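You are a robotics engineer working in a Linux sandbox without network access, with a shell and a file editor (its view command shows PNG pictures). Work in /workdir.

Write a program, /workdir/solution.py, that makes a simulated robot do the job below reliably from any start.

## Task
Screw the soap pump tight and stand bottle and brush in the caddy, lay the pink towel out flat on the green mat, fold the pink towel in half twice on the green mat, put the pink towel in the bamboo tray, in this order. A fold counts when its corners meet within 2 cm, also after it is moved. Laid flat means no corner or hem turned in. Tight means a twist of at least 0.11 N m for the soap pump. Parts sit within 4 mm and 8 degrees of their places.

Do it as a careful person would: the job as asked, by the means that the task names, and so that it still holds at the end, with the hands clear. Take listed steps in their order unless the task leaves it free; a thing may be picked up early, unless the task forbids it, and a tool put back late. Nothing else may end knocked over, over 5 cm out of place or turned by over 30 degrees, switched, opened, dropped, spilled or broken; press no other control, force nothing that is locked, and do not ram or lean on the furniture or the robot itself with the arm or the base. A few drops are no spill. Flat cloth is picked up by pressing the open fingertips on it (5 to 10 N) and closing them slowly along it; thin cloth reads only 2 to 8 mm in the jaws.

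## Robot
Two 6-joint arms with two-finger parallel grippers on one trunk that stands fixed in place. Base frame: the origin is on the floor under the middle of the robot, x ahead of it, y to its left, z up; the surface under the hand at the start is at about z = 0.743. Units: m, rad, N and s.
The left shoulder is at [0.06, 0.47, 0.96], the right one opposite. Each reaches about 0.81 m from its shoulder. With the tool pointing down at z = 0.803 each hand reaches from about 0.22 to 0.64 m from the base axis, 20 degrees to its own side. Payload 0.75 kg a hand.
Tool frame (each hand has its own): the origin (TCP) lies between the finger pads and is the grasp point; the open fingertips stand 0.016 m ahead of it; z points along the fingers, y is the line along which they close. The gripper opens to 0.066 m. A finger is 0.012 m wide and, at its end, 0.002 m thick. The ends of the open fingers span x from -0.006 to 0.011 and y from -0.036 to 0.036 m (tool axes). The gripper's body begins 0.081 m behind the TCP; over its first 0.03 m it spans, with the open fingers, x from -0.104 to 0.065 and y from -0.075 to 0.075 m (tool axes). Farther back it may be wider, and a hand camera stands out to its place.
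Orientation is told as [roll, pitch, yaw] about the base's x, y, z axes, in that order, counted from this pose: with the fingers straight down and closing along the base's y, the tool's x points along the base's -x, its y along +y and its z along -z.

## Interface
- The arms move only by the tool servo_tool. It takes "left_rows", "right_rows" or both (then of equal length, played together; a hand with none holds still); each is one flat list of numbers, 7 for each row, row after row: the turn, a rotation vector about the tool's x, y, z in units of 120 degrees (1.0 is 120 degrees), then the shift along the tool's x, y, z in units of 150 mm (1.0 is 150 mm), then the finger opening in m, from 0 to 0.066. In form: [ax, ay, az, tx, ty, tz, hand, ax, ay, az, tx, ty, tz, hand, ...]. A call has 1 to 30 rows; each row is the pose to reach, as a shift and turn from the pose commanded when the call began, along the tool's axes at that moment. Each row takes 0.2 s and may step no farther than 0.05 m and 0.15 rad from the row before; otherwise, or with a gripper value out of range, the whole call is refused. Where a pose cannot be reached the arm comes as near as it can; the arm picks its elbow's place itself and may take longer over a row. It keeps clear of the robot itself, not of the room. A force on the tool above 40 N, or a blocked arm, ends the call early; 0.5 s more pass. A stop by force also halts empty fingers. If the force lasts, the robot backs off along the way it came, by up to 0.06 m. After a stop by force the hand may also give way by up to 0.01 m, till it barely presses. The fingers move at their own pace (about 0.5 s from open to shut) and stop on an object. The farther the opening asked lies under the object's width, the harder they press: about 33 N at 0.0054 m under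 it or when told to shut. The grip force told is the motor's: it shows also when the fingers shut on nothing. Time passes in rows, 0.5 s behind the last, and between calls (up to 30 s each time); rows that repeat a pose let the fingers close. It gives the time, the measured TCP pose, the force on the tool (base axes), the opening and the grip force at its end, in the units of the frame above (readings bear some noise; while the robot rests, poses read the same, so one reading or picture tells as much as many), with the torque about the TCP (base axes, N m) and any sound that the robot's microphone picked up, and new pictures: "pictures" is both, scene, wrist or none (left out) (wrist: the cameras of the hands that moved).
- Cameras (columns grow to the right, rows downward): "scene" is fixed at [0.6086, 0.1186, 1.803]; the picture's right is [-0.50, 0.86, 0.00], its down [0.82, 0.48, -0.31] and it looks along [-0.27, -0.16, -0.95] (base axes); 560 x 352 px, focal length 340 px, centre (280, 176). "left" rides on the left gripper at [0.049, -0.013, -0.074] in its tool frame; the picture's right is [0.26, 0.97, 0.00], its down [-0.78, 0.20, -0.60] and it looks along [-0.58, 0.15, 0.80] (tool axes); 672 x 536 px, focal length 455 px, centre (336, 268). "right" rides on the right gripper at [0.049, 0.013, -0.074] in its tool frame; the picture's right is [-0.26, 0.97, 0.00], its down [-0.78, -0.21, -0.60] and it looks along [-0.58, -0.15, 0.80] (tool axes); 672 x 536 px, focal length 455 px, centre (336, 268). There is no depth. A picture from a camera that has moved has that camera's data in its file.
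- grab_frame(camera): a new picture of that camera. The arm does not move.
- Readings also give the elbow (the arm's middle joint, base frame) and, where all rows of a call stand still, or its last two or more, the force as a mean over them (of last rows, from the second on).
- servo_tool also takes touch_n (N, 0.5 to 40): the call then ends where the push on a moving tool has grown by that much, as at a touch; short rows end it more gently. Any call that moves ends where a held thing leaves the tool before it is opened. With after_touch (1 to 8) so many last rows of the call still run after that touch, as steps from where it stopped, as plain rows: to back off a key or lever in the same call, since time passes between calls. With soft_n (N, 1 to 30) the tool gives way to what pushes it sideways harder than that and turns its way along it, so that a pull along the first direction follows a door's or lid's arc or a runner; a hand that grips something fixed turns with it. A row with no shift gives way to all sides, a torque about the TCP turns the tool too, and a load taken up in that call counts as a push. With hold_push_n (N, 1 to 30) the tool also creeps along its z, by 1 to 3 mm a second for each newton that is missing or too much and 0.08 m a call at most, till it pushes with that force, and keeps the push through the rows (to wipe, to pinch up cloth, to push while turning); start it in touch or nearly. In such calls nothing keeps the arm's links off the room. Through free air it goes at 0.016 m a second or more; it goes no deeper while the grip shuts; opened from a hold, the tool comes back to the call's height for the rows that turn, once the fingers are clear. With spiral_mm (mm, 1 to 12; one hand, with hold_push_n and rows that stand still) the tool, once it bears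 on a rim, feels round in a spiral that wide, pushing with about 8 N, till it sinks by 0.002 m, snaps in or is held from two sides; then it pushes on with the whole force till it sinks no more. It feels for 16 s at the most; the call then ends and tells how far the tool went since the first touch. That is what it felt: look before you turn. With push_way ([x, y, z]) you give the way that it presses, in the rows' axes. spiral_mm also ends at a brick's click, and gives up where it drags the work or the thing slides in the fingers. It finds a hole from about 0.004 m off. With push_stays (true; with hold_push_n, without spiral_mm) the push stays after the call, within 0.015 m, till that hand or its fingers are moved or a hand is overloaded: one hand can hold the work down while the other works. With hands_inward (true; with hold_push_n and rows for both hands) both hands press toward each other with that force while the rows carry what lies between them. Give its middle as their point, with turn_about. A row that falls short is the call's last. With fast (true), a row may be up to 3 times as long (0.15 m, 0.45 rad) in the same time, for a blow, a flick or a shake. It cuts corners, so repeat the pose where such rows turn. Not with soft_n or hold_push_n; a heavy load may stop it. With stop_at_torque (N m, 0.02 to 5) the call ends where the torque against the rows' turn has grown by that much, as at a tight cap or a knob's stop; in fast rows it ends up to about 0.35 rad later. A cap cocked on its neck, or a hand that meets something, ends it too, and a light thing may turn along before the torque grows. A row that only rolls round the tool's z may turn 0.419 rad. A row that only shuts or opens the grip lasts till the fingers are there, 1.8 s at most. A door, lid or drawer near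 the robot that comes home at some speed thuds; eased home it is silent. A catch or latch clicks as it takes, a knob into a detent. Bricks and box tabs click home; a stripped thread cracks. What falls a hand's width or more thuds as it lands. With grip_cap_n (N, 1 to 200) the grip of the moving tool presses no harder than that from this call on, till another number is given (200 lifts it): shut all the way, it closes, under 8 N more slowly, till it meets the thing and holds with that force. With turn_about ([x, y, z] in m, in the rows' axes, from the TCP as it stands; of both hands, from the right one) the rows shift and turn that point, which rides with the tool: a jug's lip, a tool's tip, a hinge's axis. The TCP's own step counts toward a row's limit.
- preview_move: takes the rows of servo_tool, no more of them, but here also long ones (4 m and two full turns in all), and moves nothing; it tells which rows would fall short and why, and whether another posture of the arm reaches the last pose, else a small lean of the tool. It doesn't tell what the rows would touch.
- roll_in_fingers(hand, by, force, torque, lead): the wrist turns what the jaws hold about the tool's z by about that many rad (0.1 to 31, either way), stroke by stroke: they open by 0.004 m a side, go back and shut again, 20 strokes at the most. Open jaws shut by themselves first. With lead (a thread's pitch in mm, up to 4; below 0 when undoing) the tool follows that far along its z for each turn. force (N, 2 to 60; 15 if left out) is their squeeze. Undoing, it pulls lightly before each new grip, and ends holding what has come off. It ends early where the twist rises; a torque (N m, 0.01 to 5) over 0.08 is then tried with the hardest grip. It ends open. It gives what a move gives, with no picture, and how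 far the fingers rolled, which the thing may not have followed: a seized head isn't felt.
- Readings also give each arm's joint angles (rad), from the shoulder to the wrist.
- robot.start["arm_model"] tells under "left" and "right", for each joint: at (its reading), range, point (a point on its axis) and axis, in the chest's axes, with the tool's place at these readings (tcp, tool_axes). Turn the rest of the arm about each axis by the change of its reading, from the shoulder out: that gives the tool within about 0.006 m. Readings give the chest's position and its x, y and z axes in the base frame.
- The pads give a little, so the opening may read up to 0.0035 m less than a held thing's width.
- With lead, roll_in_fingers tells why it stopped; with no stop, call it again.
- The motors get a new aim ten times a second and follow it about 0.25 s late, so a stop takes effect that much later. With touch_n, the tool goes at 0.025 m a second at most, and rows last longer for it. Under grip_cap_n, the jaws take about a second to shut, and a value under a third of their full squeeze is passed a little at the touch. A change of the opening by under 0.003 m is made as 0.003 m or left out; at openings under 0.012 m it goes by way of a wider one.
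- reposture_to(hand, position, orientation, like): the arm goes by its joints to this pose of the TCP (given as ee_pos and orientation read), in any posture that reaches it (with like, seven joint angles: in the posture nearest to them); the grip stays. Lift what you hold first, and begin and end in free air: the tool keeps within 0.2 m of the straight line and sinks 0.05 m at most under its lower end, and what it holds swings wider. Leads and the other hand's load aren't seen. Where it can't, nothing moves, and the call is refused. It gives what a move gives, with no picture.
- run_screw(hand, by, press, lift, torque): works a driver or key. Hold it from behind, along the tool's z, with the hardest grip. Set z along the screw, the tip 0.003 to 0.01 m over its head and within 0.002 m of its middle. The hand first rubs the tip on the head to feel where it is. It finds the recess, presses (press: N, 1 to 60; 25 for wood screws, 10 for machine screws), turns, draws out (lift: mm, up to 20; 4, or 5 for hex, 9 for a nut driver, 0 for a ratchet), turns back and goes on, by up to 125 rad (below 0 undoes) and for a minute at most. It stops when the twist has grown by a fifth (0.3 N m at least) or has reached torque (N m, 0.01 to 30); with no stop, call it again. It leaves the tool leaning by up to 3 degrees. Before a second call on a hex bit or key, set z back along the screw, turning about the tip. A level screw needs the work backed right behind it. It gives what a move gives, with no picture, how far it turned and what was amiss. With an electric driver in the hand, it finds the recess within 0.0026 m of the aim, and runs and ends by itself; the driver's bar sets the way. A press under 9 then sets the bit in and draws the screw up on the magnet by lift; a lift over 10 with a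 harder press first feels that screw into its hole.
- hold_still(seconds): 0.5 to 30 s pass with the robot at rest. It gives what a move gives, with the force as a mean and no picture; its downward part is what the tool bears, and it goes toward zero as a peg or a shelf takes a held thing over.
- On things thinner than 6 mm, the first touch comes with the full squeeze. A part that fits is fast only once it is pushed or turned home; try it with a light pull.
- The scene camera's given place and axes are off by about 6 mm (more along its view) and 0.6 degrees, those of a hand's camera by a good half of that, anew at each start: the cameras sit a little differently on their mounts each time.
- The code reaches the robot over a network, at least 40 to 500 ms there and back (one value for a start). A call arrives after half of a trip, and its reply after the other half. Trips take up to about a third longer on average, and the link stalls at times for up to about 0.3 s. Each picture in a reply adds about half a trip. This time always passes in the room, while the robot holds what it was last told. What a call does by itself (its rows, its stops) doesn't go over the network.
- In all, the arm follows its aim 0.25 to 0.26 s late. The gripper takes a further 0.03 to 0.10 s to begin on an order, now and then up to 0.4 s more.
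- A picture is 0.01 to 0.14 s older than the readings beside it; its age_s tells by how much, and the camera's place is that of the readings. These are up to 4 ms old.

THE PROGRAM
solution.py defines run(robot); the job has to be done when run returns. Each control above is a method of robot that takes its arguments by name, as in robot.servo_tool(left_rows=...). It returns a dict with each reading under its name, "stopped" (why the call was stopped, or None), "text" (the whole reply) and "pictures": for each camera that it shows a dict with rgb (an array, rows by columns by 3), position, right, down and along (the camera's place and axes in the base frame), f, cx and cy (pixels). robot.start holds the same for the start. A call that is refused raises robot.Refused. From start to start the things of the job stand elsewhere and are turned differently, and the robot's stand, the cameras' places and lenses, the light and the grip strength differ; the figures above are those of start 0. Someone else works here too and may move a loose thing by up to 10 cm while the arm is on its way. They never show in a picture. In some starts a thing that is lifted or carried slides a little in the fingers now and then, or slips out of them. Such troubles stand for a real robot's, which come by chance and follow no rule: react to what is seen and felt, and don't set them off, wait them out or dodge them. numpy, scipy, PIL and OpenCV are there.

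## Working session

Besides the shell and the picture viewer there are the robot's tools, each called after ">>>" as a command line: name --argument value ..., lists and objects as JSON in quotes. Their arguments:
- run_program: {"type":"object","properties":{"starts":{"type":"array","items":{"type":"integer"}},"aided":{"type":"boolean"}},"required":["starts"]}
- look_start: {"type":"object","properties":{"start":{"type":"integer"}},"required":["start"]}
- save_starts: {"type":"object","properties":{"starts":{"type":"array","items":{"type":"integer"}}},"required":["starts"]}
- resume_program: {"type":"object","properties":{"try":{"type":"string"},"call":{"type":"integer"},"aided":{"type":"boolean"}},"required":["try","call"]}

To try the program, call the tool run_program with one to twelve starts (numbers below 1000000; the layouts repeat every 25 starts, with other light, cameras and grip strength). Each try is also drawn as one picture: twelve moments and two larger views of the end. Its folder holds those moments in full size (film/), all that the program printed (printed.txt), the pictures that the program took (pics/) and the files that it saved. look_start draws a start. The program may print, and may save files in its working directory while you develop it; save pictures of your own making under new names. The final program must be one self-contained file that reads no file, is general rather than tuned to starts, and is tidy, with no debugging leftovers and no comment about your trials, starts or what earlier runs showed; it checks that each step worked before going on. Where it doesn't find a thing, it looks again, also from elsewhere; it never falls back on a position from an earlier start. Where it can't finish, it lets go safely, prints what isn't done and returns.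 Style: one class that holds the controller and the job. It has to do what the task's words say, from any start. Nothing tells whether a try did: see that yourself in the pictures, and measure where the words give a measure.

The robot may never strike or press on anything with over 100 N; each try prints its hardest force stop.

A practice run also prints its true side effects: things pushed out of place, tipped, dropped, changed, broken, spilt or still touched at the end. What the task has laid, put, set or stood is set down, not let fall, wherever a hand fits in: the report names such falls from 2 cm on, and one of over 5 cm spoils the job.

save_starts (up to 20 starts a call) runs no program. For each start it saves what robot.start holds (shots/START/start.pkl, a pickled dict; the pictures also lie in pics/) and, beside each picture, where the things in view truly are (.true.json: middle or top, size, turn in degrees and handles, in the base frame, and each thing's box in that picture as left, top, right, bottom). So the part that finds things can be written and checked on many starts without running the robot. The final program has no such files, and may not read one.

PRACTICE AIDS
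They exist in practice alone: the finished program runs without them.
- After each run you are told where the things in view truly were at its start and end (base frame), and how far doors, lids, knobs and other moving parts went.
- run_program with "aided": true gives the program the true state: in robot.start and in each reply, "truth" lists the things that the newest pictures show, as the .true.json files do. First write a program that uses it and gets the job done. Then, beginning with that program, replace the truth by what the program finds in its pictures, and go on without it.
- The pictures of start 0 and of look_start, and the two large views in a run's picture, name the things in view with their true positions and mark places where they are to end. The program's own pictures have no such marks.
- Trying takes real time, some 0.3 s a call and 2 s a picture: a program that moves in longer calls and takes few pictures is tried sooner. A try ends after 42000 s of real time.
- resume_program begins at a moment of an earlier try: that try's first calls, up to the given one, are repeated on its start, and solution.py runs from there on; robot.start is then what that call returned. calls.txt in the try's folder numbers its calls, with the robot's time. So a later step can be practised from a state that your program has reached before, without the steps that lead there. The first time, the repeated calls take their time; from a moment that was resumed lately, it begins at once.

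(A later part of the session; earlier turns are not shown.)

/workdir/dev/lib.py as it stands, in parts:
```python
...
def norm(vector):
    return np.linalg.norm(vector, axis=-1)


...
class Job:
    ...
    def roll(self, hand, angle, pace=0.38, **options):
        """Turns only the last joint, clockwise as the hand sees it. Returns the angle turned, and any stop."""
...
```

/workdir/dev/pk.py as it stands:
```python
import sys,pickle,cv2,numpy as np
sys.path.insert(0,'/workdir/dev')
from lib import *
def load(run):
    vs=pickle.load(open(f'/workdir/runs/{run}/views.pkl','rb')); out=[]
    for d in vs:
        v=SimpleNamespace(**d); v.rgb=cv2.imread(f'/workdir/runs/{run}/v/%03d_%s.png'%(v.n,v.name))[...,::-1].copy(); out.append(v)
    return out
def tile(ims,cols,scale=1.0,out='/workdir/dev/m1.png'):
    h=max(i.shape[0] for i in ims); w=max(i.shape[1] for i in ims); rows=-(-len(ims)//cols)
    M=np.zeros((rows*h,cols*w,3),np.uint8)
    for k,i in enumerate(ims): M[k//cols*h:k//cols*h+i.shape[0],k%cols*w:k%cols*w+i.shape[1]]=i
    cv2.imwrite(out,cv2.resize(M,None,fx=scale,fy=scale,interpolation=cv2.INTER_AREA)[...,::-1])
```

View /workdir/dev/m1.png

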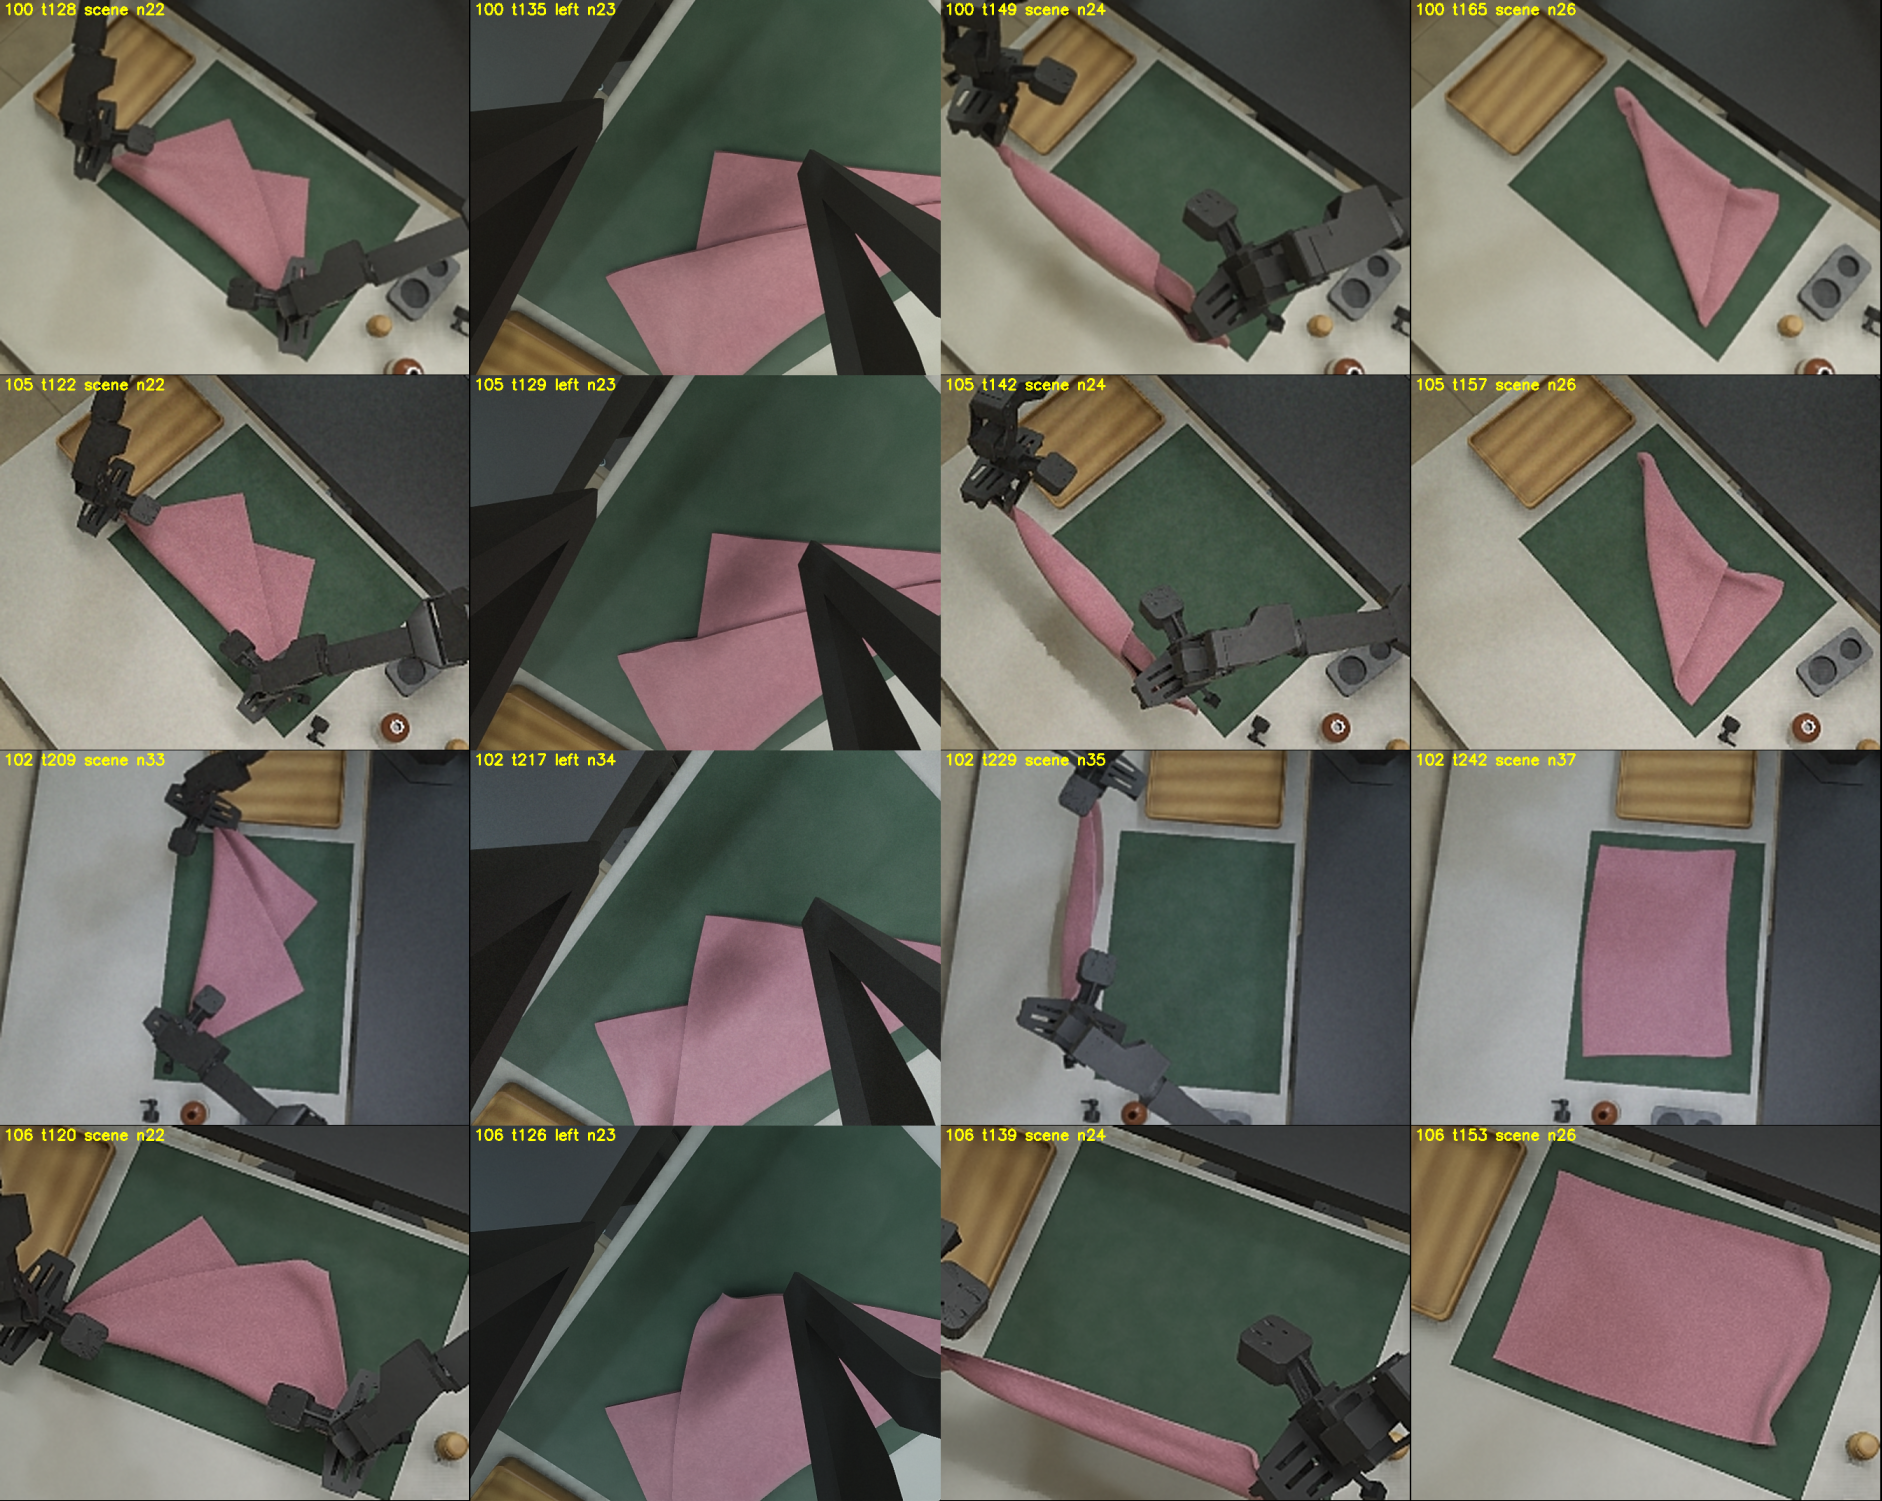

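```bash
cd /workdir/runs; for s in 100 102 104 105 103 106 107; do echo "== $s"; awk '/FLAT/{p=1} p' 017_start$s/log.txt | grep -vE "state|see |sheet" | cut -c1-170 | head -34; done
```

```text
== 100
[611.2] FLAT 0.97
[611.2] option inset 0.02
[616.9] midline left -4.5 spot [386.5 199.7 743. ]
[616.9] midline right -2.2 spot [ 405.2 -194.8  743. ]
[622.0] press [-1.6 -2.1] [[-0.1, 0.0, 3.4], [-0.4, 0.8, 2.9]]
[624.3] left 12 at [384.1 195.  764.4] err [ 2.  -1.   5.6] F [-3.1, 2.2, 4.8] w 31.4 stopped in row 4 (right hand): the held thing left the tool; the commanded pose is n
[624.3] right 12 at [ 404.9 -190.2  763.6] err [2.  1.3 5.2] F [5.5, 3.9, 5.3] w 32.4 stopped in row 4 (right hand): the held thing left the tool; the commanded pose is n
[625.9] width [4.7, 10.1]
[625.9] TOWEL [[268, 206, 746], [501, 224, 746], [523, -208, 746], [291, -226, 746]] 0.88 0.803 tips [[388, 194, 790], [409, -190, 787]] [4.7, 10.1]
[625.9] option lean 0.5
[629.1] TOWEL [[508, 183, 795], [512, 189, 799], [507, -244, 809], [492, -244, 794]] 0.13 0.942 tips [[509, 172, 930], [507, -225, 929]] [4.7, 10.0]
[633.6] TOWEL [[471, 190, 746], [471, 194, 752], [470, -240, 752], [483, -242, 746]] 0.48 0.776 tips [[346, 172, 766], [348, -220, 764]] [4.6, 9.8]
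[643.9] TOWEL [[471, 191, 746], [473, 193, 751], [465, -242, 752], [481, -242, 746]] 0.49 0.763 tips [[270, 584, 1054], [268, -585, 1052]] [29.5, 29.9]
[643.9] FOLD [[471, 191, 746], [473, 193, 751], [465, -242, 752], [481, -242, 746]]
[665.6] midline 0.0 spot [409.6 -26.1 743. ]
[671.8] press [-2.4] [[1.6, -1.1, 2.6]]
[678.1] width [10.4]
[678.1] TOWEL [[470, 183, 746], [471, 182, 752], [464, -219, 752], [480, -220, 746]] 0.44 0.803 tips [[268, 585, 1061], [414, -23, 785]] [65.5, 10.4]
[678.1] option lean 0.5
[681.4] TOWEL [[455, 81, 779], [461, 90, 787], [446, 65, 795], [446, 101, 774]] 0.08 1.003 tips [[268, 585, 1061], [389, 110, 985]] [65.5, 10.0]
[685.7] TOWEL [[457, 86, 746], [457, 91, 751], [449, 34, 746], [428, 81, 746]] 0.24 0.791 tips [[268, 585, 1061], [391, -115, 775]] [65.5, 10.0]
[695.3] TOWEL [[457, 86, 746], [458, 89, 751], [449, 34, 746], [428, 81, 746]] 0.24 0.788 tips [[268, 584, 1061], [267, -584, 1063]] [65.5, 40.1]
[695.3] FOLD [[457, 86, 746], [458, 89, 751], [449, 34, 746], [428, 81, 746]]
[718.4] option roll 0.75
[726.9] press [2.6] [[-0.9, -0.4, 7.6]]
[732.5] width [10.7]
[732.5] TOWEL [[457, 84, 746], [461, 82, 750], [450, 32, 746], [429, 79, 747]] 0.23 0.792 tips [[265, 582, 1059], [391, -104, 775]] [65.5, 10.7]
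[738.2] TOWEL [[233, -328, 775], [235, -318, 789], [267, -373, 799], [208, -348, 777]] 0.08 1.008 tips [[265, 582, 1060], [221, -388, 988]] [65.5, 10.8]
[742.5] TOWEL [[248, -304, 749], [258, -301, 760], [296, -399, 749], [252, -345, 749]] 0.26 0.797 tips [[265, 582, 1060], [446, -394, 778]] [65.5, 10.6]
[751.6] TOWEL [[248, -304, 749], [258, -300, 760], [296, -399, 749], [252, -345, 749]] 0.27 0.789 tips [[268, 586, 1061], [270, -584, 1063]] [65.5, 39.6]
[751.6] TRAY [[248, -304, 749], [258, -300, 760], [296, -399, 749], [252, -345, 749]]
== 102
[241.6] FLAT 0.96
[241.6] option inset 0.05
[246.4] midline left -1.5 spot [397.5 149.4 743. ]
[246.4] midline right -2.1 spot [ 412.8 -185.3  743. ]
[250.1] press [-1.7 -2.2] [[-0.6, 0.2, 3.3], [-1.5, 0.9, 2.8]]
[254.2] width [4.5, 6.2]
[254.2] TOWEL [[262, 186, 746], [506, 201, 746], [519, -228, 753], [307, -238, 750]] 0.83 0.788 tips [[394, 150, 772], [407, -187, 763]] [4.5, 6.2]
[254.2] option lean 0.5
[256.7] TOWEL [[497, 181, 789], [502, 189, 801], [517, -238, 812], [448, -190, 808]] 0.13 0.943 tips [[505, 151, 925], [512, -193, 931]] [4.5, 6.1]
[259.9] TOWEL [[464, 185, 746], [460, 194, 752], [455, -234, 751], [407, -189, 746]] 0.46 0.774 tips [[341, 144, 757], [344, -189, 759]] [4.3, 5.0]
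[268.7] TOWEL [[462, 186, 746], [458, 194, 752], [455, -234, 751], [407, -189, 746]] 0.49 0.77 tips [[270, 583, 1060], [257, -577, 1053]] [30.4, 30.2]
[268.7] FOLD [[462, 186, 746], [458, 194, 752], [455, -234, 751], [407, -189, 746]]
[282.6] midline 0.0 spot [397.6 -20.4 743. ]
[287.6] press [-2.2] [[1.1, 1.9, 2.8]]
[293.2] width [8.3]
[293.2] TOWEL [[464, 156, 746], [458, 162, 752], [457, -213, 752], [411, -184, 746]] 0.42 0.789 tips [[265, 585, 1057], [394, -26, 762]] [65.9, 8.3]
[293.2] option lean 0.5
[296.2] TOWEL [[473, 109, 814], [474, 120, 821], [468, 80, 812], [463, 108, 781]] 0.1 1.019 tips [[265, 585, 1057], [389, 114, 997]] [65.9, 8.2]
[299.7] TOWEL [[450, 66, 751], [444, 74, 756], [463, 24, 746], [445, 79, 749]] 0.24 0.797 tips [[265, 585, 1057], [388, -111, 777]] [65.9, 8.2]
[308.0] TOWEL [[450, 64, 751], [444, 71, 756], [463, 22, 746], [445, 77, 749]] 0.24 0.786 tips [[270, 586, 1062], [260, -581, 1061]] [65.9, 39.8]
[308.0] FOLD [[450, 64, 751], [444, 71, 756], [463, 22, 746], [445, 77, 749]]
[327.8] option roll 0.3
[335.6] press [1.5] [[5.2, -1.8, 6.5]]
[339.7] width [10.6]
[339.7] TOWEL [[451, 55, 751], [447, 60, 756], [465, 17, 746], [446, 72, 749]] 0.22 0.798 tips [[264, 584, 1061], [387, -94, 764]] [65.9, 10.6]
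[344.0] TOWEL [[195, -316, 814], [183, -310, 820], [265, -375, 816], [185, -330, 786]] 0.08 1.026 tips [[264, 584, 1061], [226, -382, 988]] [65.9, 10.1]
[347.4] TOWEL [[274, -331, 754], [272, -331, 761], [321, -400, 749], [245, -347, 754]] 0.23 0.811 tips [[263, 584, 1061], [449, -405, 775]] [65.9, 9.9]
[355.2] TOWEL [[272, -335, 754], [270, -335, 760], [326, -399, 749], [244, -354, 753]] 0.25 0.791 tips [[267, 584, 1058], [263, -582, 1059]] [65.9, 39.7]
[355.2] TRAY [[272, -335, 754], [270, -335, 760], [326, -399, 749], [244, -354, 753]]
== 104
[972.4] FLAT 0.95
[972.4] option inset 0.02
[979.0] midline left -4.5 spot [422.6 182.4 743. ]
[979.0] midline right -1.8 spot [ 435.7 -212.4  743. ]
[983.8] press [-2.  -2.9] [[2.9, -3.6, 3.0], [-1.2, 0.3, 2.1]]
[984.9] press [-0.7 -0.4] [[3.3, -3.4, 4.3], [0.4, 2.1, 4.6]]
[987.4] left 12 at [421.  175.4 763. ] err [ 2.9 -3.3  5.1] F [1.0, -0.3, 3.9] w 25.9 stopped in row 5 (right hand): the held thing left the tool; the commanded pose is n
[987.4] right 12 at [ 435.7 -204.9  762.8] err [1.9 4.1 5.6] F [-0.6, 0.1, 3.2] w 26.2 stopped in row 5 (right hand): the held thing left the tool; the commanded pose is 
[989.2] width [8.0, 4.6]
[989.2] TOWEL [[540, -222, 746], [323, -235, 748], [300, 198, 746], [528, 209, 746]] 0.86 0.809 tips [[425, 174, 787], [439, -209, 790]] [8.0, 4.6]
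[989.2] option lean 0.0
[992.2] TOWEL [[500, -237, 822], [483, -233, 799], [501, 190, 804], [515, 192, 820]] 0.17 0.95 tips [[508, 163, 936], [506, -222, 930]] [8.0, 4.6]
[995.6] TOWEL [[457, -247, 752], [471, -243, 746], [466, 191, 748], [459, 190, 754]] 0.48 0.783 tips [[342, 167, 759], [347, -235, 763]] [8.0, 4.6]
[1004.4] TOWEL [[454, -246, 753], [469, -244, 746], [466, 191, 748], [459, 190, 754]] 0.5 0.766 tips [[266, 583, 1052], [271, -582, 1058]] [29.9, 29.6]
[1004.4] FOLD [[454, -246, 753], [469, -244, 746], [466, 191, 748], [459, 190, 754]]
[1024.8] midline 0.0 spot [404. -36. 743.]
[1031.0] press [-4.8] [[-1.2, -0.5, 0.2]]
[1032.1] press [-0.6] [[-1.1, -0.5, 4.4]]
[1042.0] width [8.0]
[1042.0] TOWEL [[460, -223, 753], [473, -232, 746], [467, 172, 749], [460, 163, 753]] 0.45 0.807 tips [[267, 583, 1062], [402, -36, 781]] [65.9, 8.0]
[1042.0] option lean 0.0
[1045.2] TOWEL [[456, 71, 800], [463, 93, 780], [480, 128, 786], [471, 127, 803]] 0.09 1.013 tips [[267, 583, 1062], [392, 108, 987]] [65.9, 7.8]
[1049.2] TOWEL [[460, 42, 746], [443, 75, 746], [439, 88, 749], [440, 86, 755]] 0.24 0.797 tips [[267, 583, 1062], [387, -121, 772]] [65.9, 7.7]
[1058.0] TOWEL [[460, 42, 746], [443, 75, 746], [439, 88, 749], [440, 83, 756]] 0.26 0.783 tips [[268, 585, 1058], [272, -585, 1064]] [65.9, 40.0]
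[1058.0] FOLD [[460, 42, 746], [443, 75, 746], [439, 88, 749], [440, 83, 756]]
[1079.6] option roll 0.75
[1087.3] press [1.4] [[-0.2, -0.1, 6.4]]
[1091.8] width [8.8]
[1091.8] TOWEL [[460, 42, 746], [443, 75, 746], [439, 88, 750], [441, 82, 756]] 0.24 0.792 tips [[268, 582, 1062], [393, -115, 773]] [65.9, 8.8]
[1096.8] TOWEL [[329, -329, 819], [278, -318, 791], [255, -316, 790], [248, -322, 801]] 0.08 1.012 tips [[268, 582, 1062], [268, -398, 990]] [65.9, 8.5]
[1100.7] TOWEL [[406, -329, 749], [332, -309, 749], [320, -307, 754], [323, -313, 759]] 0.26 0.798 tips [[268, 582, 1063], [498, -405, 776]] [65.9, 8.5]
[1109.4] TOWEL [[406, -329, 749], [331, -309, 749], [320, -306, 753], [323, -313, 759]] 0.28 0.781 tips [[268, 585, 1060], [272, -585, 1062]] [65.9, 39.5]
[1109.4] TRAY [[406, -329, 749], [331, -309, 749], [320, -306, 753], [323, -313, 759]]
== 105
[392.5] FLAT 0.94
[392.5] option inset 0.02
[397.8] midline left -3.0 spot [398.5 182.5 743. ]
[397.8] midline right 1.1 spot [ 404.9 -212.4  743. ]
[402.2] press [-0.8 -1.3] [[0.1, -1.1, 4.2], [1.6, -0.9, 3.7]]
[404.2] left 12 at [395.1 177.3 764.5] err [-0.4 -1.7  4.8] F [0.7, -0.5, 6.0] w 37.0 stopped in row 3 (left hand): the held thing left the tool; the commanded pose is no
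[404.2] right 12 at [ 407.2 -209.6  764.2] err [ 1.3 -0.6  5. ] F [-2.3, -2.6, 2.7] w 38.4 stopped in row 3 (left hand): the held thing left the tool; the commanded pose 
[405.6] width [3.9, 3.9]
[405.6] TOWEL [[510, 201, 746], [272, 187, 746], [277, -243, 747], [505, -227, 754]] 0.86 0.806 tips [[400, 174, 796], [410, -210, 788]] [3.9, 3.9]
[405.6] option lean 0.0
[408.5] TOWEL [[513, 189, 812], [497, 185, 786], [537, -241, 782], [550, -231, 833]] 0.19 0.942 tips [[506, 171, 934], [511, -223, 930]] [3.9, 3.9]
[411.7] TOWEL [[474, 193, 753], [483, 190, 749], [487, -242, 746], [448, -239, 761]] 0.5 0.775 tips [[349, 174, 765], [343, -221, 763]] [3.9, 3.9]
[420.1] TOWEL [[470, 193, 752], [483, 190, 749], [487, -242, 746], [449, -239, 760]] 0.51 0.769 tips [[266, 580, 1051], [268, -584, 1056]] [30.1, 29.7]
[420.1] FOLD [[470, 193, 752], [483, 190, 749], [487, -242, 746], [449, -239, 760]]
[439.9] midline 0.0 spot [416.4 -24.1 743. ]
[445.6] press [-2.2] [[-0.1, 1.4, 2.8]]
[451.6] width [8.9]
[451.6] TOWEL [[477, 167, 752], [482, 188, 750], [490, -222, 746], [453, -214, 761]] 0.46 0.802 tips [[273, 582, 1061], [417, -23, 781]] [66.0, 8.9]
[451.6] option lean 0.0
[454.7] TOWEL [[477, 77, 806], [461, 73, 763], [436, 52, 787], [412, 76, 787]] 0.09 1.004 tips [[272, 582, 1061], [388, 113, 982]] [66.0, 8.3]
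[458.5] TOWEL [[467, 62, 749], [456, 88, 750], [455, 39, 746], [424, 37, 746]] 0.26 0.8 tips [[272, 582, 1061], [393, -109, 777]] [66.0, 8.1]
[467.0] TOWEL [[468, 62, 749], [456, 88, 750], [455, 39, 746], [424, 37, 746]] 0.28 0.786 tips [[266, 584, 1060], [270, -584, 1059]] [66.0, 39.6]
[467.0] FOLD [[468, 62, 749], [456, 88, 750], [455, 39, 746], [424, 37, 746]]
[488.6] option roll 0.3
[497.0] press [2.2] [[-1.8, -1.1, 7.2]]
[498.2] right 12 at [ 404.  -126.3  769.3] err [  4.1 -31.    9.3] F [7.1, 6.8, 3.2] w 53.4 stopped in row 3 (right hand): the force on the tool passed its limit at 44 N 
[499.9] width [8.7]
[499.9] TOWEL [[465, 54, 753], [448, 86, 749], [456, 38, 746], [425, 32, 746]] 0.26 0.822 tips [[265, 582, 1063], [400, -122, 799]] [66.0, 8.7]
[504.5] TOWEL [[199, -301, 819], [222, -326, 773], [251, -324, 802], [247, -350, 806]] 0.08 1.027 tips [[265, 582, 1063], [218, -379, 1000]] [66.0, 8.5]
[508.4] TOWEL [[268, -322, 749], [232, -352, 764], [272, -343, 749], [293, -365, 749]] 0.28 0.805 tips [[265, 582, 1063], [443, -403, 783]] [66.0, 8.4]
[517.4] TOWEL [[267, -323, 749], [233, -354, 762], [272, -344, 749], [293, -366, 749]] 0.3 0.784 tips [[269, 584, 1056], [270, -586, 1067]] [66.0, 39.9]
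[517.4] TRAY [[267, -323, 749], [233, -354, 762], [272, -344, 749], [293, -366, 749]]
== 103
[241.8] FLAT 0.97
[241.8] option inset 0.05
[247.2] midline left -2.0 spot [426.  141.8 743. ]
[247.2] midline right 2.3 spot [ 411.2 -192.9  743. ]
[251.6] press [-2.1 -2.1] [[0.9, 1.0, 2.9], [0.9, -0.9, 2.9]]
[253.6] left 12 at [425.  138.6 763.2] err [1.2 0.2 4.8] F [0.3, -0.1, 3.0] w 35.9 stopped in row 3 (right hand): the held thing left the tool; the commanded pose is now 
[253.6] right 12 at [ 414.8 -190.2  763.2] err [ 1.1 -0.6  4.8] F [4.6, 3.0, 5.5] w 35.9 stopped in row 3 (right hand): the held thing left the tool; the commanded pose i
[255.3] width [8.6, 0.0]
[255.3] RETRY the towel could not be picked up
[255.3] TOWEL [[542, 182, 746], [320, 190, 746], [281, -239, 748], [545, -248, 746]] 0.89 0.793 tips [[427, 140, 778], [417, -191, 789]] [8.6, 0.0]
== 106
[241.9] FLAT 0.93
[241.9] option inset 0.05
[246.5] midline left 3.3 spot [379.  146.4 743. ]
[246.5] midline right 2.1 spot [ 368.6 -188.5  743. ]
[250.2] press [-2.8 -1.4] [[-0.0, -0.1, 2.2], [-0.3, 0.8, 3.6]]
[251.0] press [-0.2 -0.3] [[1.4, -1.8, 4.8], [-0.1, 0.8, 4.7]]
[252.7] left 12 at [384.2 140.7 762.7] err [ 1.9 -2.1  5.2] F [-2.7, 2.3, 4.6] w 42.9 stopped in row 2 (right hand): the held thing left the tool; the commanded pose is n
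[252.7] right 12 at [ 371.5 -183.7  764.2] err [0.8 1.3 5.4] F [-1.6, -1.6, 5.4] w 42.0 stopped in row 2 (right hand): the held thing left the tool; the commanded pose is
[254.3] left 2 at [384.5 138.7 809.2] err [ 0.2 -1.9 16.5] F [-1.7, 1.8, 0.1] w 0.0 stopped in row 2 (left hand): the held thing left the tool; the commanded pose is now 
[254.3] right 2 at [ 376.4 -179.4  808.3] err [ 4.8  4.1 14.2] F [-0.8, 0.2, 0.3] w 0.0 stopped in row 2 (left hand): the held thing left the tool; the commanded pose is 
[254.3] width [0.0, 0.0]
[254.3] RETRY the towel could not be picked up
[254.3] TOWEL [[255, 198, 753], [529, 175, 746], [519, -225, 746], [247, -232, 746]] 0.89 0.765 tips [[384, 142, 792], [376, -182, 791]] [0.0, 0.0]
== 107
[429.9] FLAT 0.95
[429.9] option inset 0.05
[434.6] midline left 5.9 spot [376.6 186.5 743. ]
[434.6] midline right 1.2 spot [ 374.7 -148.5  743. ]
[438.3] press [-2.6 -0.7] [[-4.0, -3.9, 2.4], [1.0, -0.9, 4.3]]
[439.2] press [-0.3 -0.1] [[-3.2, -3.9, 4.7], [1.8, -0.0, 4.9]]
[440.9] left 12 at [382.7 179.1 762.9] err [ 0.2 -3.9  5.3] F [-1.7, 1.2, 4.0] w 42.1 stopped in row 2 (left hand): the held thing left the tool; the commanded pose is no
[440.9] right 12 at [ 378.3 -143.   764.8] err [2.4 1.9 5.1] F [-0.1, -1.7, 3.4] w 42.9 stopped in row 2 (left hand): the held thing left the tool; the commanded pose is 
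[442.5] width [7.3, 0.0]
[442.5] RETRY the towel could not be picked up
[442.5] TOWEL [[247, -194, 748], [524, -176, 746], [501, 244, 746], [278, 234, 746]] 0.88 0.799 tips [[379, 173, 782], [381, -144, 787]] [7.3, 0.0]
```

```bash
cd /workdir; cat > solution.py <<'E'
import time,os
def run(robot):
    print('begin',time.time(),os.getcwd())
    for k in range(3): robot.hold_still(seconds=2)
    print('end',time.time())
E
which gcc g++ cc clang tcc; python3 -c "import mujoco" ; python3 -c "import numba"; head -5 runs/017_start101/calls.txt | cut -c1-200
```

```text
1 0.8 s reposture_to
2 1.6 s reposture_to
3 2.6 s servo_tool
4 5.4 s servo_tool
5 5.4 s grab_framewhich: no gcc in (/usr/local/sbin:/usr/local/bin:/usr/sbin:/usr/bin:/sbin:/bin)
which: no g++ in (/usr/local/sbin:/usr/local/bin:/usr/sbin:/usr/bin:/sbin:/bin)
which: no cc in (/usr/local/sbin:/usr/local/bin:/usr/sbin:/usr/bin:/sbin:/bin)
which: no clang in (/usr/local/sbin:/usr/local/bin:/usr/sbin:/usr/bin:/sbin:/bin)
which: no tcc in (/usr/local/sbin:/usr/local/bin:/usr/sbin:/usr/bin:/sbin:/bin)
Traceback (most recent call last):
  File "<string>", line 1, in <module>
    import numba
ModuleNotFoundError: No module named 'numba'
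```

>>> resume_program --try "017_start101" --call 1 --aided true

```text
start 101: the program ran to its end; ended at 9 s after 3 calls; force stops 0; side effects: none; picture: runs/018_start101/film.png
truly, at the start (base frame, m): stone caddy middle [0.296, 0.326, 0.757], turned -91.0 degrees; soap bottle middle [0.643, 0.304, 0.794], turned 84.0 degrees; nail brush middle [0.384, 0.435, 0.773], turned -124.0 degrees; soap pump middle [0.527, 0.312, 0.753], turned -164.0 degrees; pink towel middle [0.669, -0.269, 0.766], its own corners [[0.662, -0.347, 0.743], [0.741, -0.283, 0.743], [0.706, -0.124, 0.743], [0.702, -0.325, 0.813]], 20% lying open; green mat top [0.38, -0.005, 0.743], turned -90.0 degrees; towel tray top [0.37, -0.395, 0.746], turned -90.0 degrees; bamboo tray middle [0.37, -0.395, 0.751], turned -90.0 degrees
truly, at the end (base frame, m): stone caddy middle [0.296, 0.326, 0.757], turned -91.0 degrees; soap bottle middle [0.643, 0.304, 0.794], turned 84.0 degrees; nail brush middle [0.384, 0.435, 0.773], turned -124.0 degrees; soap pump middle [0.527, 0.312, 0.753], turned -164.0 degrees; pink towel middle [0.669, -0.269, 0.766], its own corners [[0.662, -0.347, 0.743], [0.741, -0.283, 0.743], [0.706, -0.124, 0.743], [0.702, -0.325, 0.813]], 20% lying open; green mat top [0.38, -0.005, 0.743], turned -90.0 degrees; towel tray top [0.37, -0.395, 0.746], turned -90.0 degrees; bamboo tray middle [0.37, -0.395, 0.751], turned -90.0 degrees
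begin 1798687540.8491788 /workdir/runs/018_start101
end 1798687560.9160717
```

>>> resume_program --try "017_start102" --call 1 --aided true

```text
start 102: the program ran to its end; ended at 9 s after 3 calls; force stops 0; side effects: none; picture: runs/019_start102/film.png
truly, at the start (base frame, m): stone caddy middle [0.318, 0.327, 0.757], turned -92.0 degrees; soap bottle middle [0.471, 0.311, 0.794], turned -99.0 degrees; nail brush middle [0.373, 0.415, 0.773], turned 129.0 degrees; soap pump middle [0.564, 0.314, 0.753], turned -39.0 degrees; pink towel middle [0.623, -0.269, 0.765], its own corners [[0.632, -0.345, 0.743], [0.689, -0.262, 0.743], [0.626, -0.123, 0.743], [0.663, -0.326, 0.806]], 21% lying open; green mat top [0.38, -0.005, 0.743], turned -90.0 degrees; towel tray top [0.37, -0.395, 0.746], turned -90.0 degrees; bamboo tray middle [0.37, -0.395, 0.751], turned -90.0 degrees
truly, at the end (base frame, m): stone caddy middle [0.318, 0.327, 0.757], turned -92.0 degrees; soap bottle middle [0.471, 0.311, 0.794], turned -99.0 degrees; nail brush middle [0.373, 0.415, 0.773], turned 129.0 degrees; soap pump middle [0.564, 0.314, 0.753], turned -39.0 degrees; pink towel middle [0.623, -0.269, 0.765], its own corners [[0.632, -0.345, 0.743], [0.689, -0.262, 0.743], [0.626, -0.123, 0.743], [0.663, -0.326, 0.806]], 21% lying open; green mat top [0.38, -0.005, 0.743], turned -90.0 degrees; towel tray top [0.37, -0.395, 0.746], turned -90.0 degrees; bamboo tray middle [0.37, -0.395, 0.751], turned -90.0 degrees
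begin 1798687607.1458595 /workdir/runs/019_start102
end 1798687626.1877975
```

```bash
cd /tmp; python3 -c "
import mujoco; print(mujoco.__version__)"; python3 -V; nproc; free -g | head -2; grep -n "272\.\|238\.\|271\." /workdir/runs/017_start101/calls.txt
```

```text
3.10.0
Python 3.13.15
2
               total        used        free      shared  buff/cache   available
Mem:               3           0           3           0           0           3
134:134 238.1 s servo_tool
135:135 238.1 s grab_frame
136:136 238.3 s grab_frame
153:153 272.3 s servo_tool
154:154 272.4 s grab_frame
155:155 272.6 s grab_frame
```

```bash
mkdir -p /workdir/dev/cs && cd /workdir/dev/cs && cat > cs.py <<'E'
"""My own rough cloth model, to compare folding moves."""
import mujoco, numpy as np, cv2, time
from scipy.spatial.transform import Rotation as Rot
np.set_printoptions(precision=3,suppress=True,linewidth=170)
UP=np.array([0,0,1.]); DOWN=np.diag([-1.,1,-1]); W,L=.29,.43
def turn(v): return Rot.from_rotvec(v).as_matrix()
def lv(a): return np.array([np.cos(a),np.sin(a),0.])
def ax(closing,roll=0.,pitch=0.):
    "closing heading; roll lowers the finger toward that heading; pitch about the closing line"
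    return turn(roll*lv(closing+np.pi/2))@turn(pitch*lv(closing))@turn([0,0,closing-np.pi/2])@DOWN
def finger(s):
    p=np.array([[-5,0,0],[5,0,0],[-5,2,0],[5,2,0],[-17,0,-45],[14,0,-45],[-12,19,-45],[14,19,-45]])*[1,s,1]/1000.
    return ' '.join('%g'%v for v in p.ravel())
class Sim:
    def __init__(s,nx=13,ny=19,mass=.05,young=3e5,thick=.002,mu=.6,mumat=.6,mupad=1.2,dt=.002,solver='CG',it=40,tray=False,eq='true',solref=.006,damp=.0002):
        s.nx,s.ny=nx,ny; s.dt=dt
        hands=''.join(f'''<body name="h{k}" pos="0 {k} .5" gravcomp="1"><freejoint/><inertial pos="0 0 -.03" mass="1" diaginertia=".01 .01 .01"/>
          <geom type="box" size=".03 .075 .015" pos="0 0 -.112" mass="0" contype="2" conaffinity="1"/>
          <body gravcomp="1"><joint name="a{k}" type="slide" axis="0 1 0" damping="40" armature=".5"/><inertial pos="0 0 0" mass=".05" diaginertia="1e-5 1e-5 1e-5"/><geom type="mesh" mesh="fa" friction="{mupad}" contype="2" conaffinity="1" solref="{solref} 1"/></body>
          <body gravcomp="1"><joint name="b{k}" type="slide" axis="0 -1 0" damping="40" armature=".5"/><inertial pos="0 0 0" mass=".05" diaginertia="1e-5 1e-5 1e-5"/><geom type="mesh" mesh="fb" friction="{mupad}" contype="2" conaffinity="1" solref="{solref} 1"/></body></body>''' for k in (0,1))
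        tr=''
        if tray:
            cx,cy=tray
            tr=f'<geom type="box" size=".145 .105 .003" pos="{cx} {cy} 0" friction="{mumat}"/>'+''.join(f'<geom type="box" size="{a} {b} .011" pos="{cx+x} {cy+y} .008" friction="{mumat}"/>' for a,b,x,y in((.145,.0035,0,.1015),(.145,.0035,0,-.1015),(.0035,.105,.1415,0),(.0035,.105,-.1415,0)))
        xml=f'''<mujoco><option timestep="{dt}" solver="{solver}" iterations="{it}" tolerance="1e-6" integrator="implicitfast" jacobian="sparse" viscosity=".002"/><size memory="200M"/>
        <asset><mesh name="fa" vertex="{finger(1)}"/><mesh name="fb" vertex="{finger(-1)}"/></asset>
        <worldbody><geom type="plane" size="2 2 .1" friction="{mumat}" solref="{solref} 1"/>{tr}{hands}
        <flexcomp name="c" type="grid" dim="2" count="{nx} {ny} 1" spacing="{W/(nx-1)} {L/(ny-1)} .01" pos="0 0 .003" radius=".003" mass="{mass}">
          <edge equality="{eq}" damping="{damp}" solref="{solref} 1"/><contact friction="{mu}" solref="{solref} 1" selfcollide="auto" internal="false" condim="3"/>
          <elasticity young="{young}" poisson="0" thickness="{thick}" elastic2d="bend"/></flexcomp></worldbody>
        <equality><joint joint1="a0" joint2="b0" solref=".004 1"/><joint joint1="a1" joint2="b1" solref=".004 1"/></equality>
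        <actuator>{''.join(f'<position joint="{j}{k}" kp="6000" forcerange="-33 33"/>' for k in (0,1) for j in 'ab')}</actuator></mujoco>'''
        s.m=mujoco.MjModel.from_xml_string(xml); s.d=mujoco.MjData(s.m)
        s.p=np.array([[0,.6,.5],[0,-.6,.5]]); s.R=np.array([DOWN,DOWN]); s.w=np.array([.066,.066]); s.frames=[]
        s.body=[s.m.body(f'h{k}').id for k in (0,1)]
        for k in (0,1): s.jump(k,s.p[k],s.R[k],.066)
        s.rest=s.verts().copy()
    def jump(s,k,p,R,w=None):
        s.p[k]=p; s.R[k]=R; a=9*k; s.d.qpos[a:a+3]=p; s.d.qpos[a+3:a+7]=np.roll(Rot.from_matrix(R).as_quat(),1); s.d.qvel[8*k:8*k+8]=0
        if w is not None: s.w[k]=w; s.d.qpos[a+7:a+9]=w/2
        mujoco.mj_forward(s.m,s.d)
    def away(s):
        for k in (0,1): s.jump(k,np.array([0,.8-1.6*k,.6]),DOWN,.066)
    def verts(s): return s.d.flexvert_xpos.reshape(s.nx,s.ny,3)
    def setverts(s,v):
        s.d.qpos[18:]=(v-s.rest).ravel(); s.d.qvel[16:]=0; mujoco.mj_forward(s.m,s.d)
    def corners(s): v=s.verts(); return np.array([v[0,0],v[-1,0],v[-1,-1],v[0,-1]])
    def tip(s,k): return s.d.qpos[9*k:9*k+3].copy()
    def width(s,k): return s.d.qpos[9*k+7]+s.d.qpos[9*k+8]
    def go(s,T,p={},R={},w={}):
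        n=max(1,int(T/s.dt)); p0,R0,w0=s.p.copy(),s.R.copy(),s.w.copy(); d=s.d
        dp=np.zeros((2,3)); dr=np.zeros((2,3)); dw=np.zeros(2)
        for k in p: dp[k]=p[k]-p0[k]
        for k in R: dr[k]=Rot.from_matrix(R[k]@R0[k].T).as_rotvec()
        for k in w: dw[k]=w[k]-w0[k]
        for i in range(n):
            u=(i+1)/n; s.p=p0+u*dp; s.w=w0+u*dw
            for k in (0,1):
                if dr[k].any(): s.R[k]=cv2.Rodrigues(u*dr[k])[0]@R0[k]
                b=s.body[k]; X=d.xmat[b].reshape(3,3); v=d.qvel[8*k:8*k+6]; E=s.R[k]@X.T
                F=1400*(s.p[k]-d.qpos[9*k:9*k+3])-150*v[:3]
                d.xfrc_applied[b,:3]=F; d.xfrc_applied[b,3:]=15*np.array([E[2,1]-E[1,2],E[0,2]-E[2,0],E[1,0]-E[0,1]])-1.2*X@v[3:]+np.cross(X@[0,0,.03],F)
                d.ctrl[2*k:2*k+2]=s.w[k]/2-(.002 if s.w[k]<.001 else 0)
            mujoco.mj_step(s.m,d)
    def save(s): return s.d.qpos.copy(),s.p.copy(),s.R.copy(),s.w.copy()
    def load(s,st): s.d.qpos[:]=st[0]; s.d.qvel[:]=0; s.p,s.R,s.w=[a.copy() for a in st[1:]]; mujoco.mj_forward(s.m,s.d)
    def shot(s,label='',az=0.,el=.6,c=None,scale=800,size=(400,300)):
        v=s.verts(); c=v.reshape(-1,3).mean(0) if c is None else np.array(c); r=lv(az+np.pi/2); f=-np.cos(el)*lv(az)-np.sin(el)*UP; dn=np.cross(f,r)
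        P=lambda q:np.stack([(q-c)@r*scale+size[0]/2,(q-c)@dn*scale+size[1]/2],-1)
        im=np.full((size[1],size[0],3),(70,100,60),np.uint8); tris=[]
        for e in s.m.flex_elem.reshape(-1,3):
            q=s.d.flexvert_xpos[e]; n=np.cross(q[1]-q[0],q[2]-q[0]); n/=np.linalg.norm(n); b=.45+.55*abs(n@(.8*UP-.6*f)/1.2)
            tris.append((q.mean(0)@f,q,np.array((170,140,240) if n@f<0 else (120,180,240))*b))
        for k in (0,1):
            X=s.d.xmat[s.body[k]].reshape(3,3)
            for g in (1,-1):
                q=np.array(finger(g).split(),float).reshape(-1,3)+[0,g*s.width(k)/2,0]; q=q@X.T+s.tip(k); tris.append((q.mean(0)@f,q,np.array([30,30,30.])))
        for _,q,col in sorted(tris,key=lambda t:-t[0]): cv2.fillConvexPoly(im,cv2.convexHull(np.int32(P(q)*16)),col.tolist(),cv2.LINE_AA,4)
        for q in s.corners(): cv2.circle(im,tuple(np.int32(P(q)).tolist()),3,(255,255,0),-1)
        cv2.putText(im,label,(3,14),0,.45,(255,255,255),1); s.frames.append(im)
    def sheet(s,out,cols=4):
        f=s.frames+[np.zeros_like(s.frames[0])]*(-len(s.frames)%cols); cv2.imwrite(out,np.vstack([np.hstack(f[i:i+cols]) for i in range(0,len(f),cols)])); s.frames=[]
    def tell(s,label=''):
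        c=s.corners(); sp=max(np.linalg.norm((a-b)[:2]) for a in c for b in c)
        print(label,np.int32(np.round(c*1000)).tolist(),'top %.0f'%(1000*s.verts()[...,2].max()),'w %.1f %.1f'%(1000*s.width(0),1000*s.width(1)),'spread %.0f'%(1000*sp),flush=True); return sp
def folded(s,r=.008):
    v=s.rest.copy(); x=v[...,0].copy(); h=np.pi*r/2; a=np.clip((h-x)/r,0,np.pi)
    v[...,0]=np.where(x>h,x,np.where(x<-h,-x,h-r*np.sin(a))); v[...,2]=.003+r*(1-np.cos(a)); s.setverts(v)
E
cat > t0.py <<'E'
from cs import *
import sys
for kw in (dict(young=3e4),dict(young=1e5),dict(young=3e5),dict(young=1e5,solver='Newton',it=10)):
    s=Sim(**kw); folded(s); t=time.time(); s.go(1.); s.tell(str(kw)+' %.1fs'%(time.time()-t)); v=s.verts(); print(v[...,0].min(),v[...,0].max(),s.d.ncon)
E
timeout 500 python3 t0.py
```

```text
{'young': 30000.0} 2.8s [[142, -214, 8], [145, -215, 3], [144, 215, 3], [140, 215, 8]] top 14 w 66.0 66.0 spread 430
-0.0005735221667145821 0.14467754267817504 100
{'young': 100000.0} 2.8s [[142, -215, 9], [145, -215, 3], [144, 215, 3], [142, 215, 8]] top 14 w 66.0 66.0 spread 430
-0.0006798166656062686 0.14485250911865388 100
{'young': 300000.0} 2.5s [[142, -216, 8], [145, -215, 3], [144, 215, 2], [143, 214, 9]] top 14 w 66.0 66.0 spread 431
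-0.000485472012998 0.14491586611638024 100
{'young': 100000.0, 'solver': 'Newton', 'it': 10} 23.0s [[142, -215, 8], [145, -215, 3], [144, 215, 3], [142, 215, 8]] top 14 w 66.0 66.0 spread 430
-0.0006414890402819832 0.14483218598354577 100
```

```bash
cd /workdir/runs; python3 - <<'E'
import sys; sys.path.insert(0,"/workdir/dev")
from pk import *
ims=[]
for r in ('100','102','104','105'):
    vs=load('017_start'+r); L=[v for v in vs if v.name=='left']; v=L[-1]; im=v.rgb.copy(); cv2.putText(im,f'{r} t{v.t:.0f}',(5,20),0,.7,(255,255,0),2); ims.append(im)
vs=load('017_start101')
for n in (21,24): ims.append(vs[n].rgb)
tile(ims,3,1.)
E
```

```text
(no output)
```

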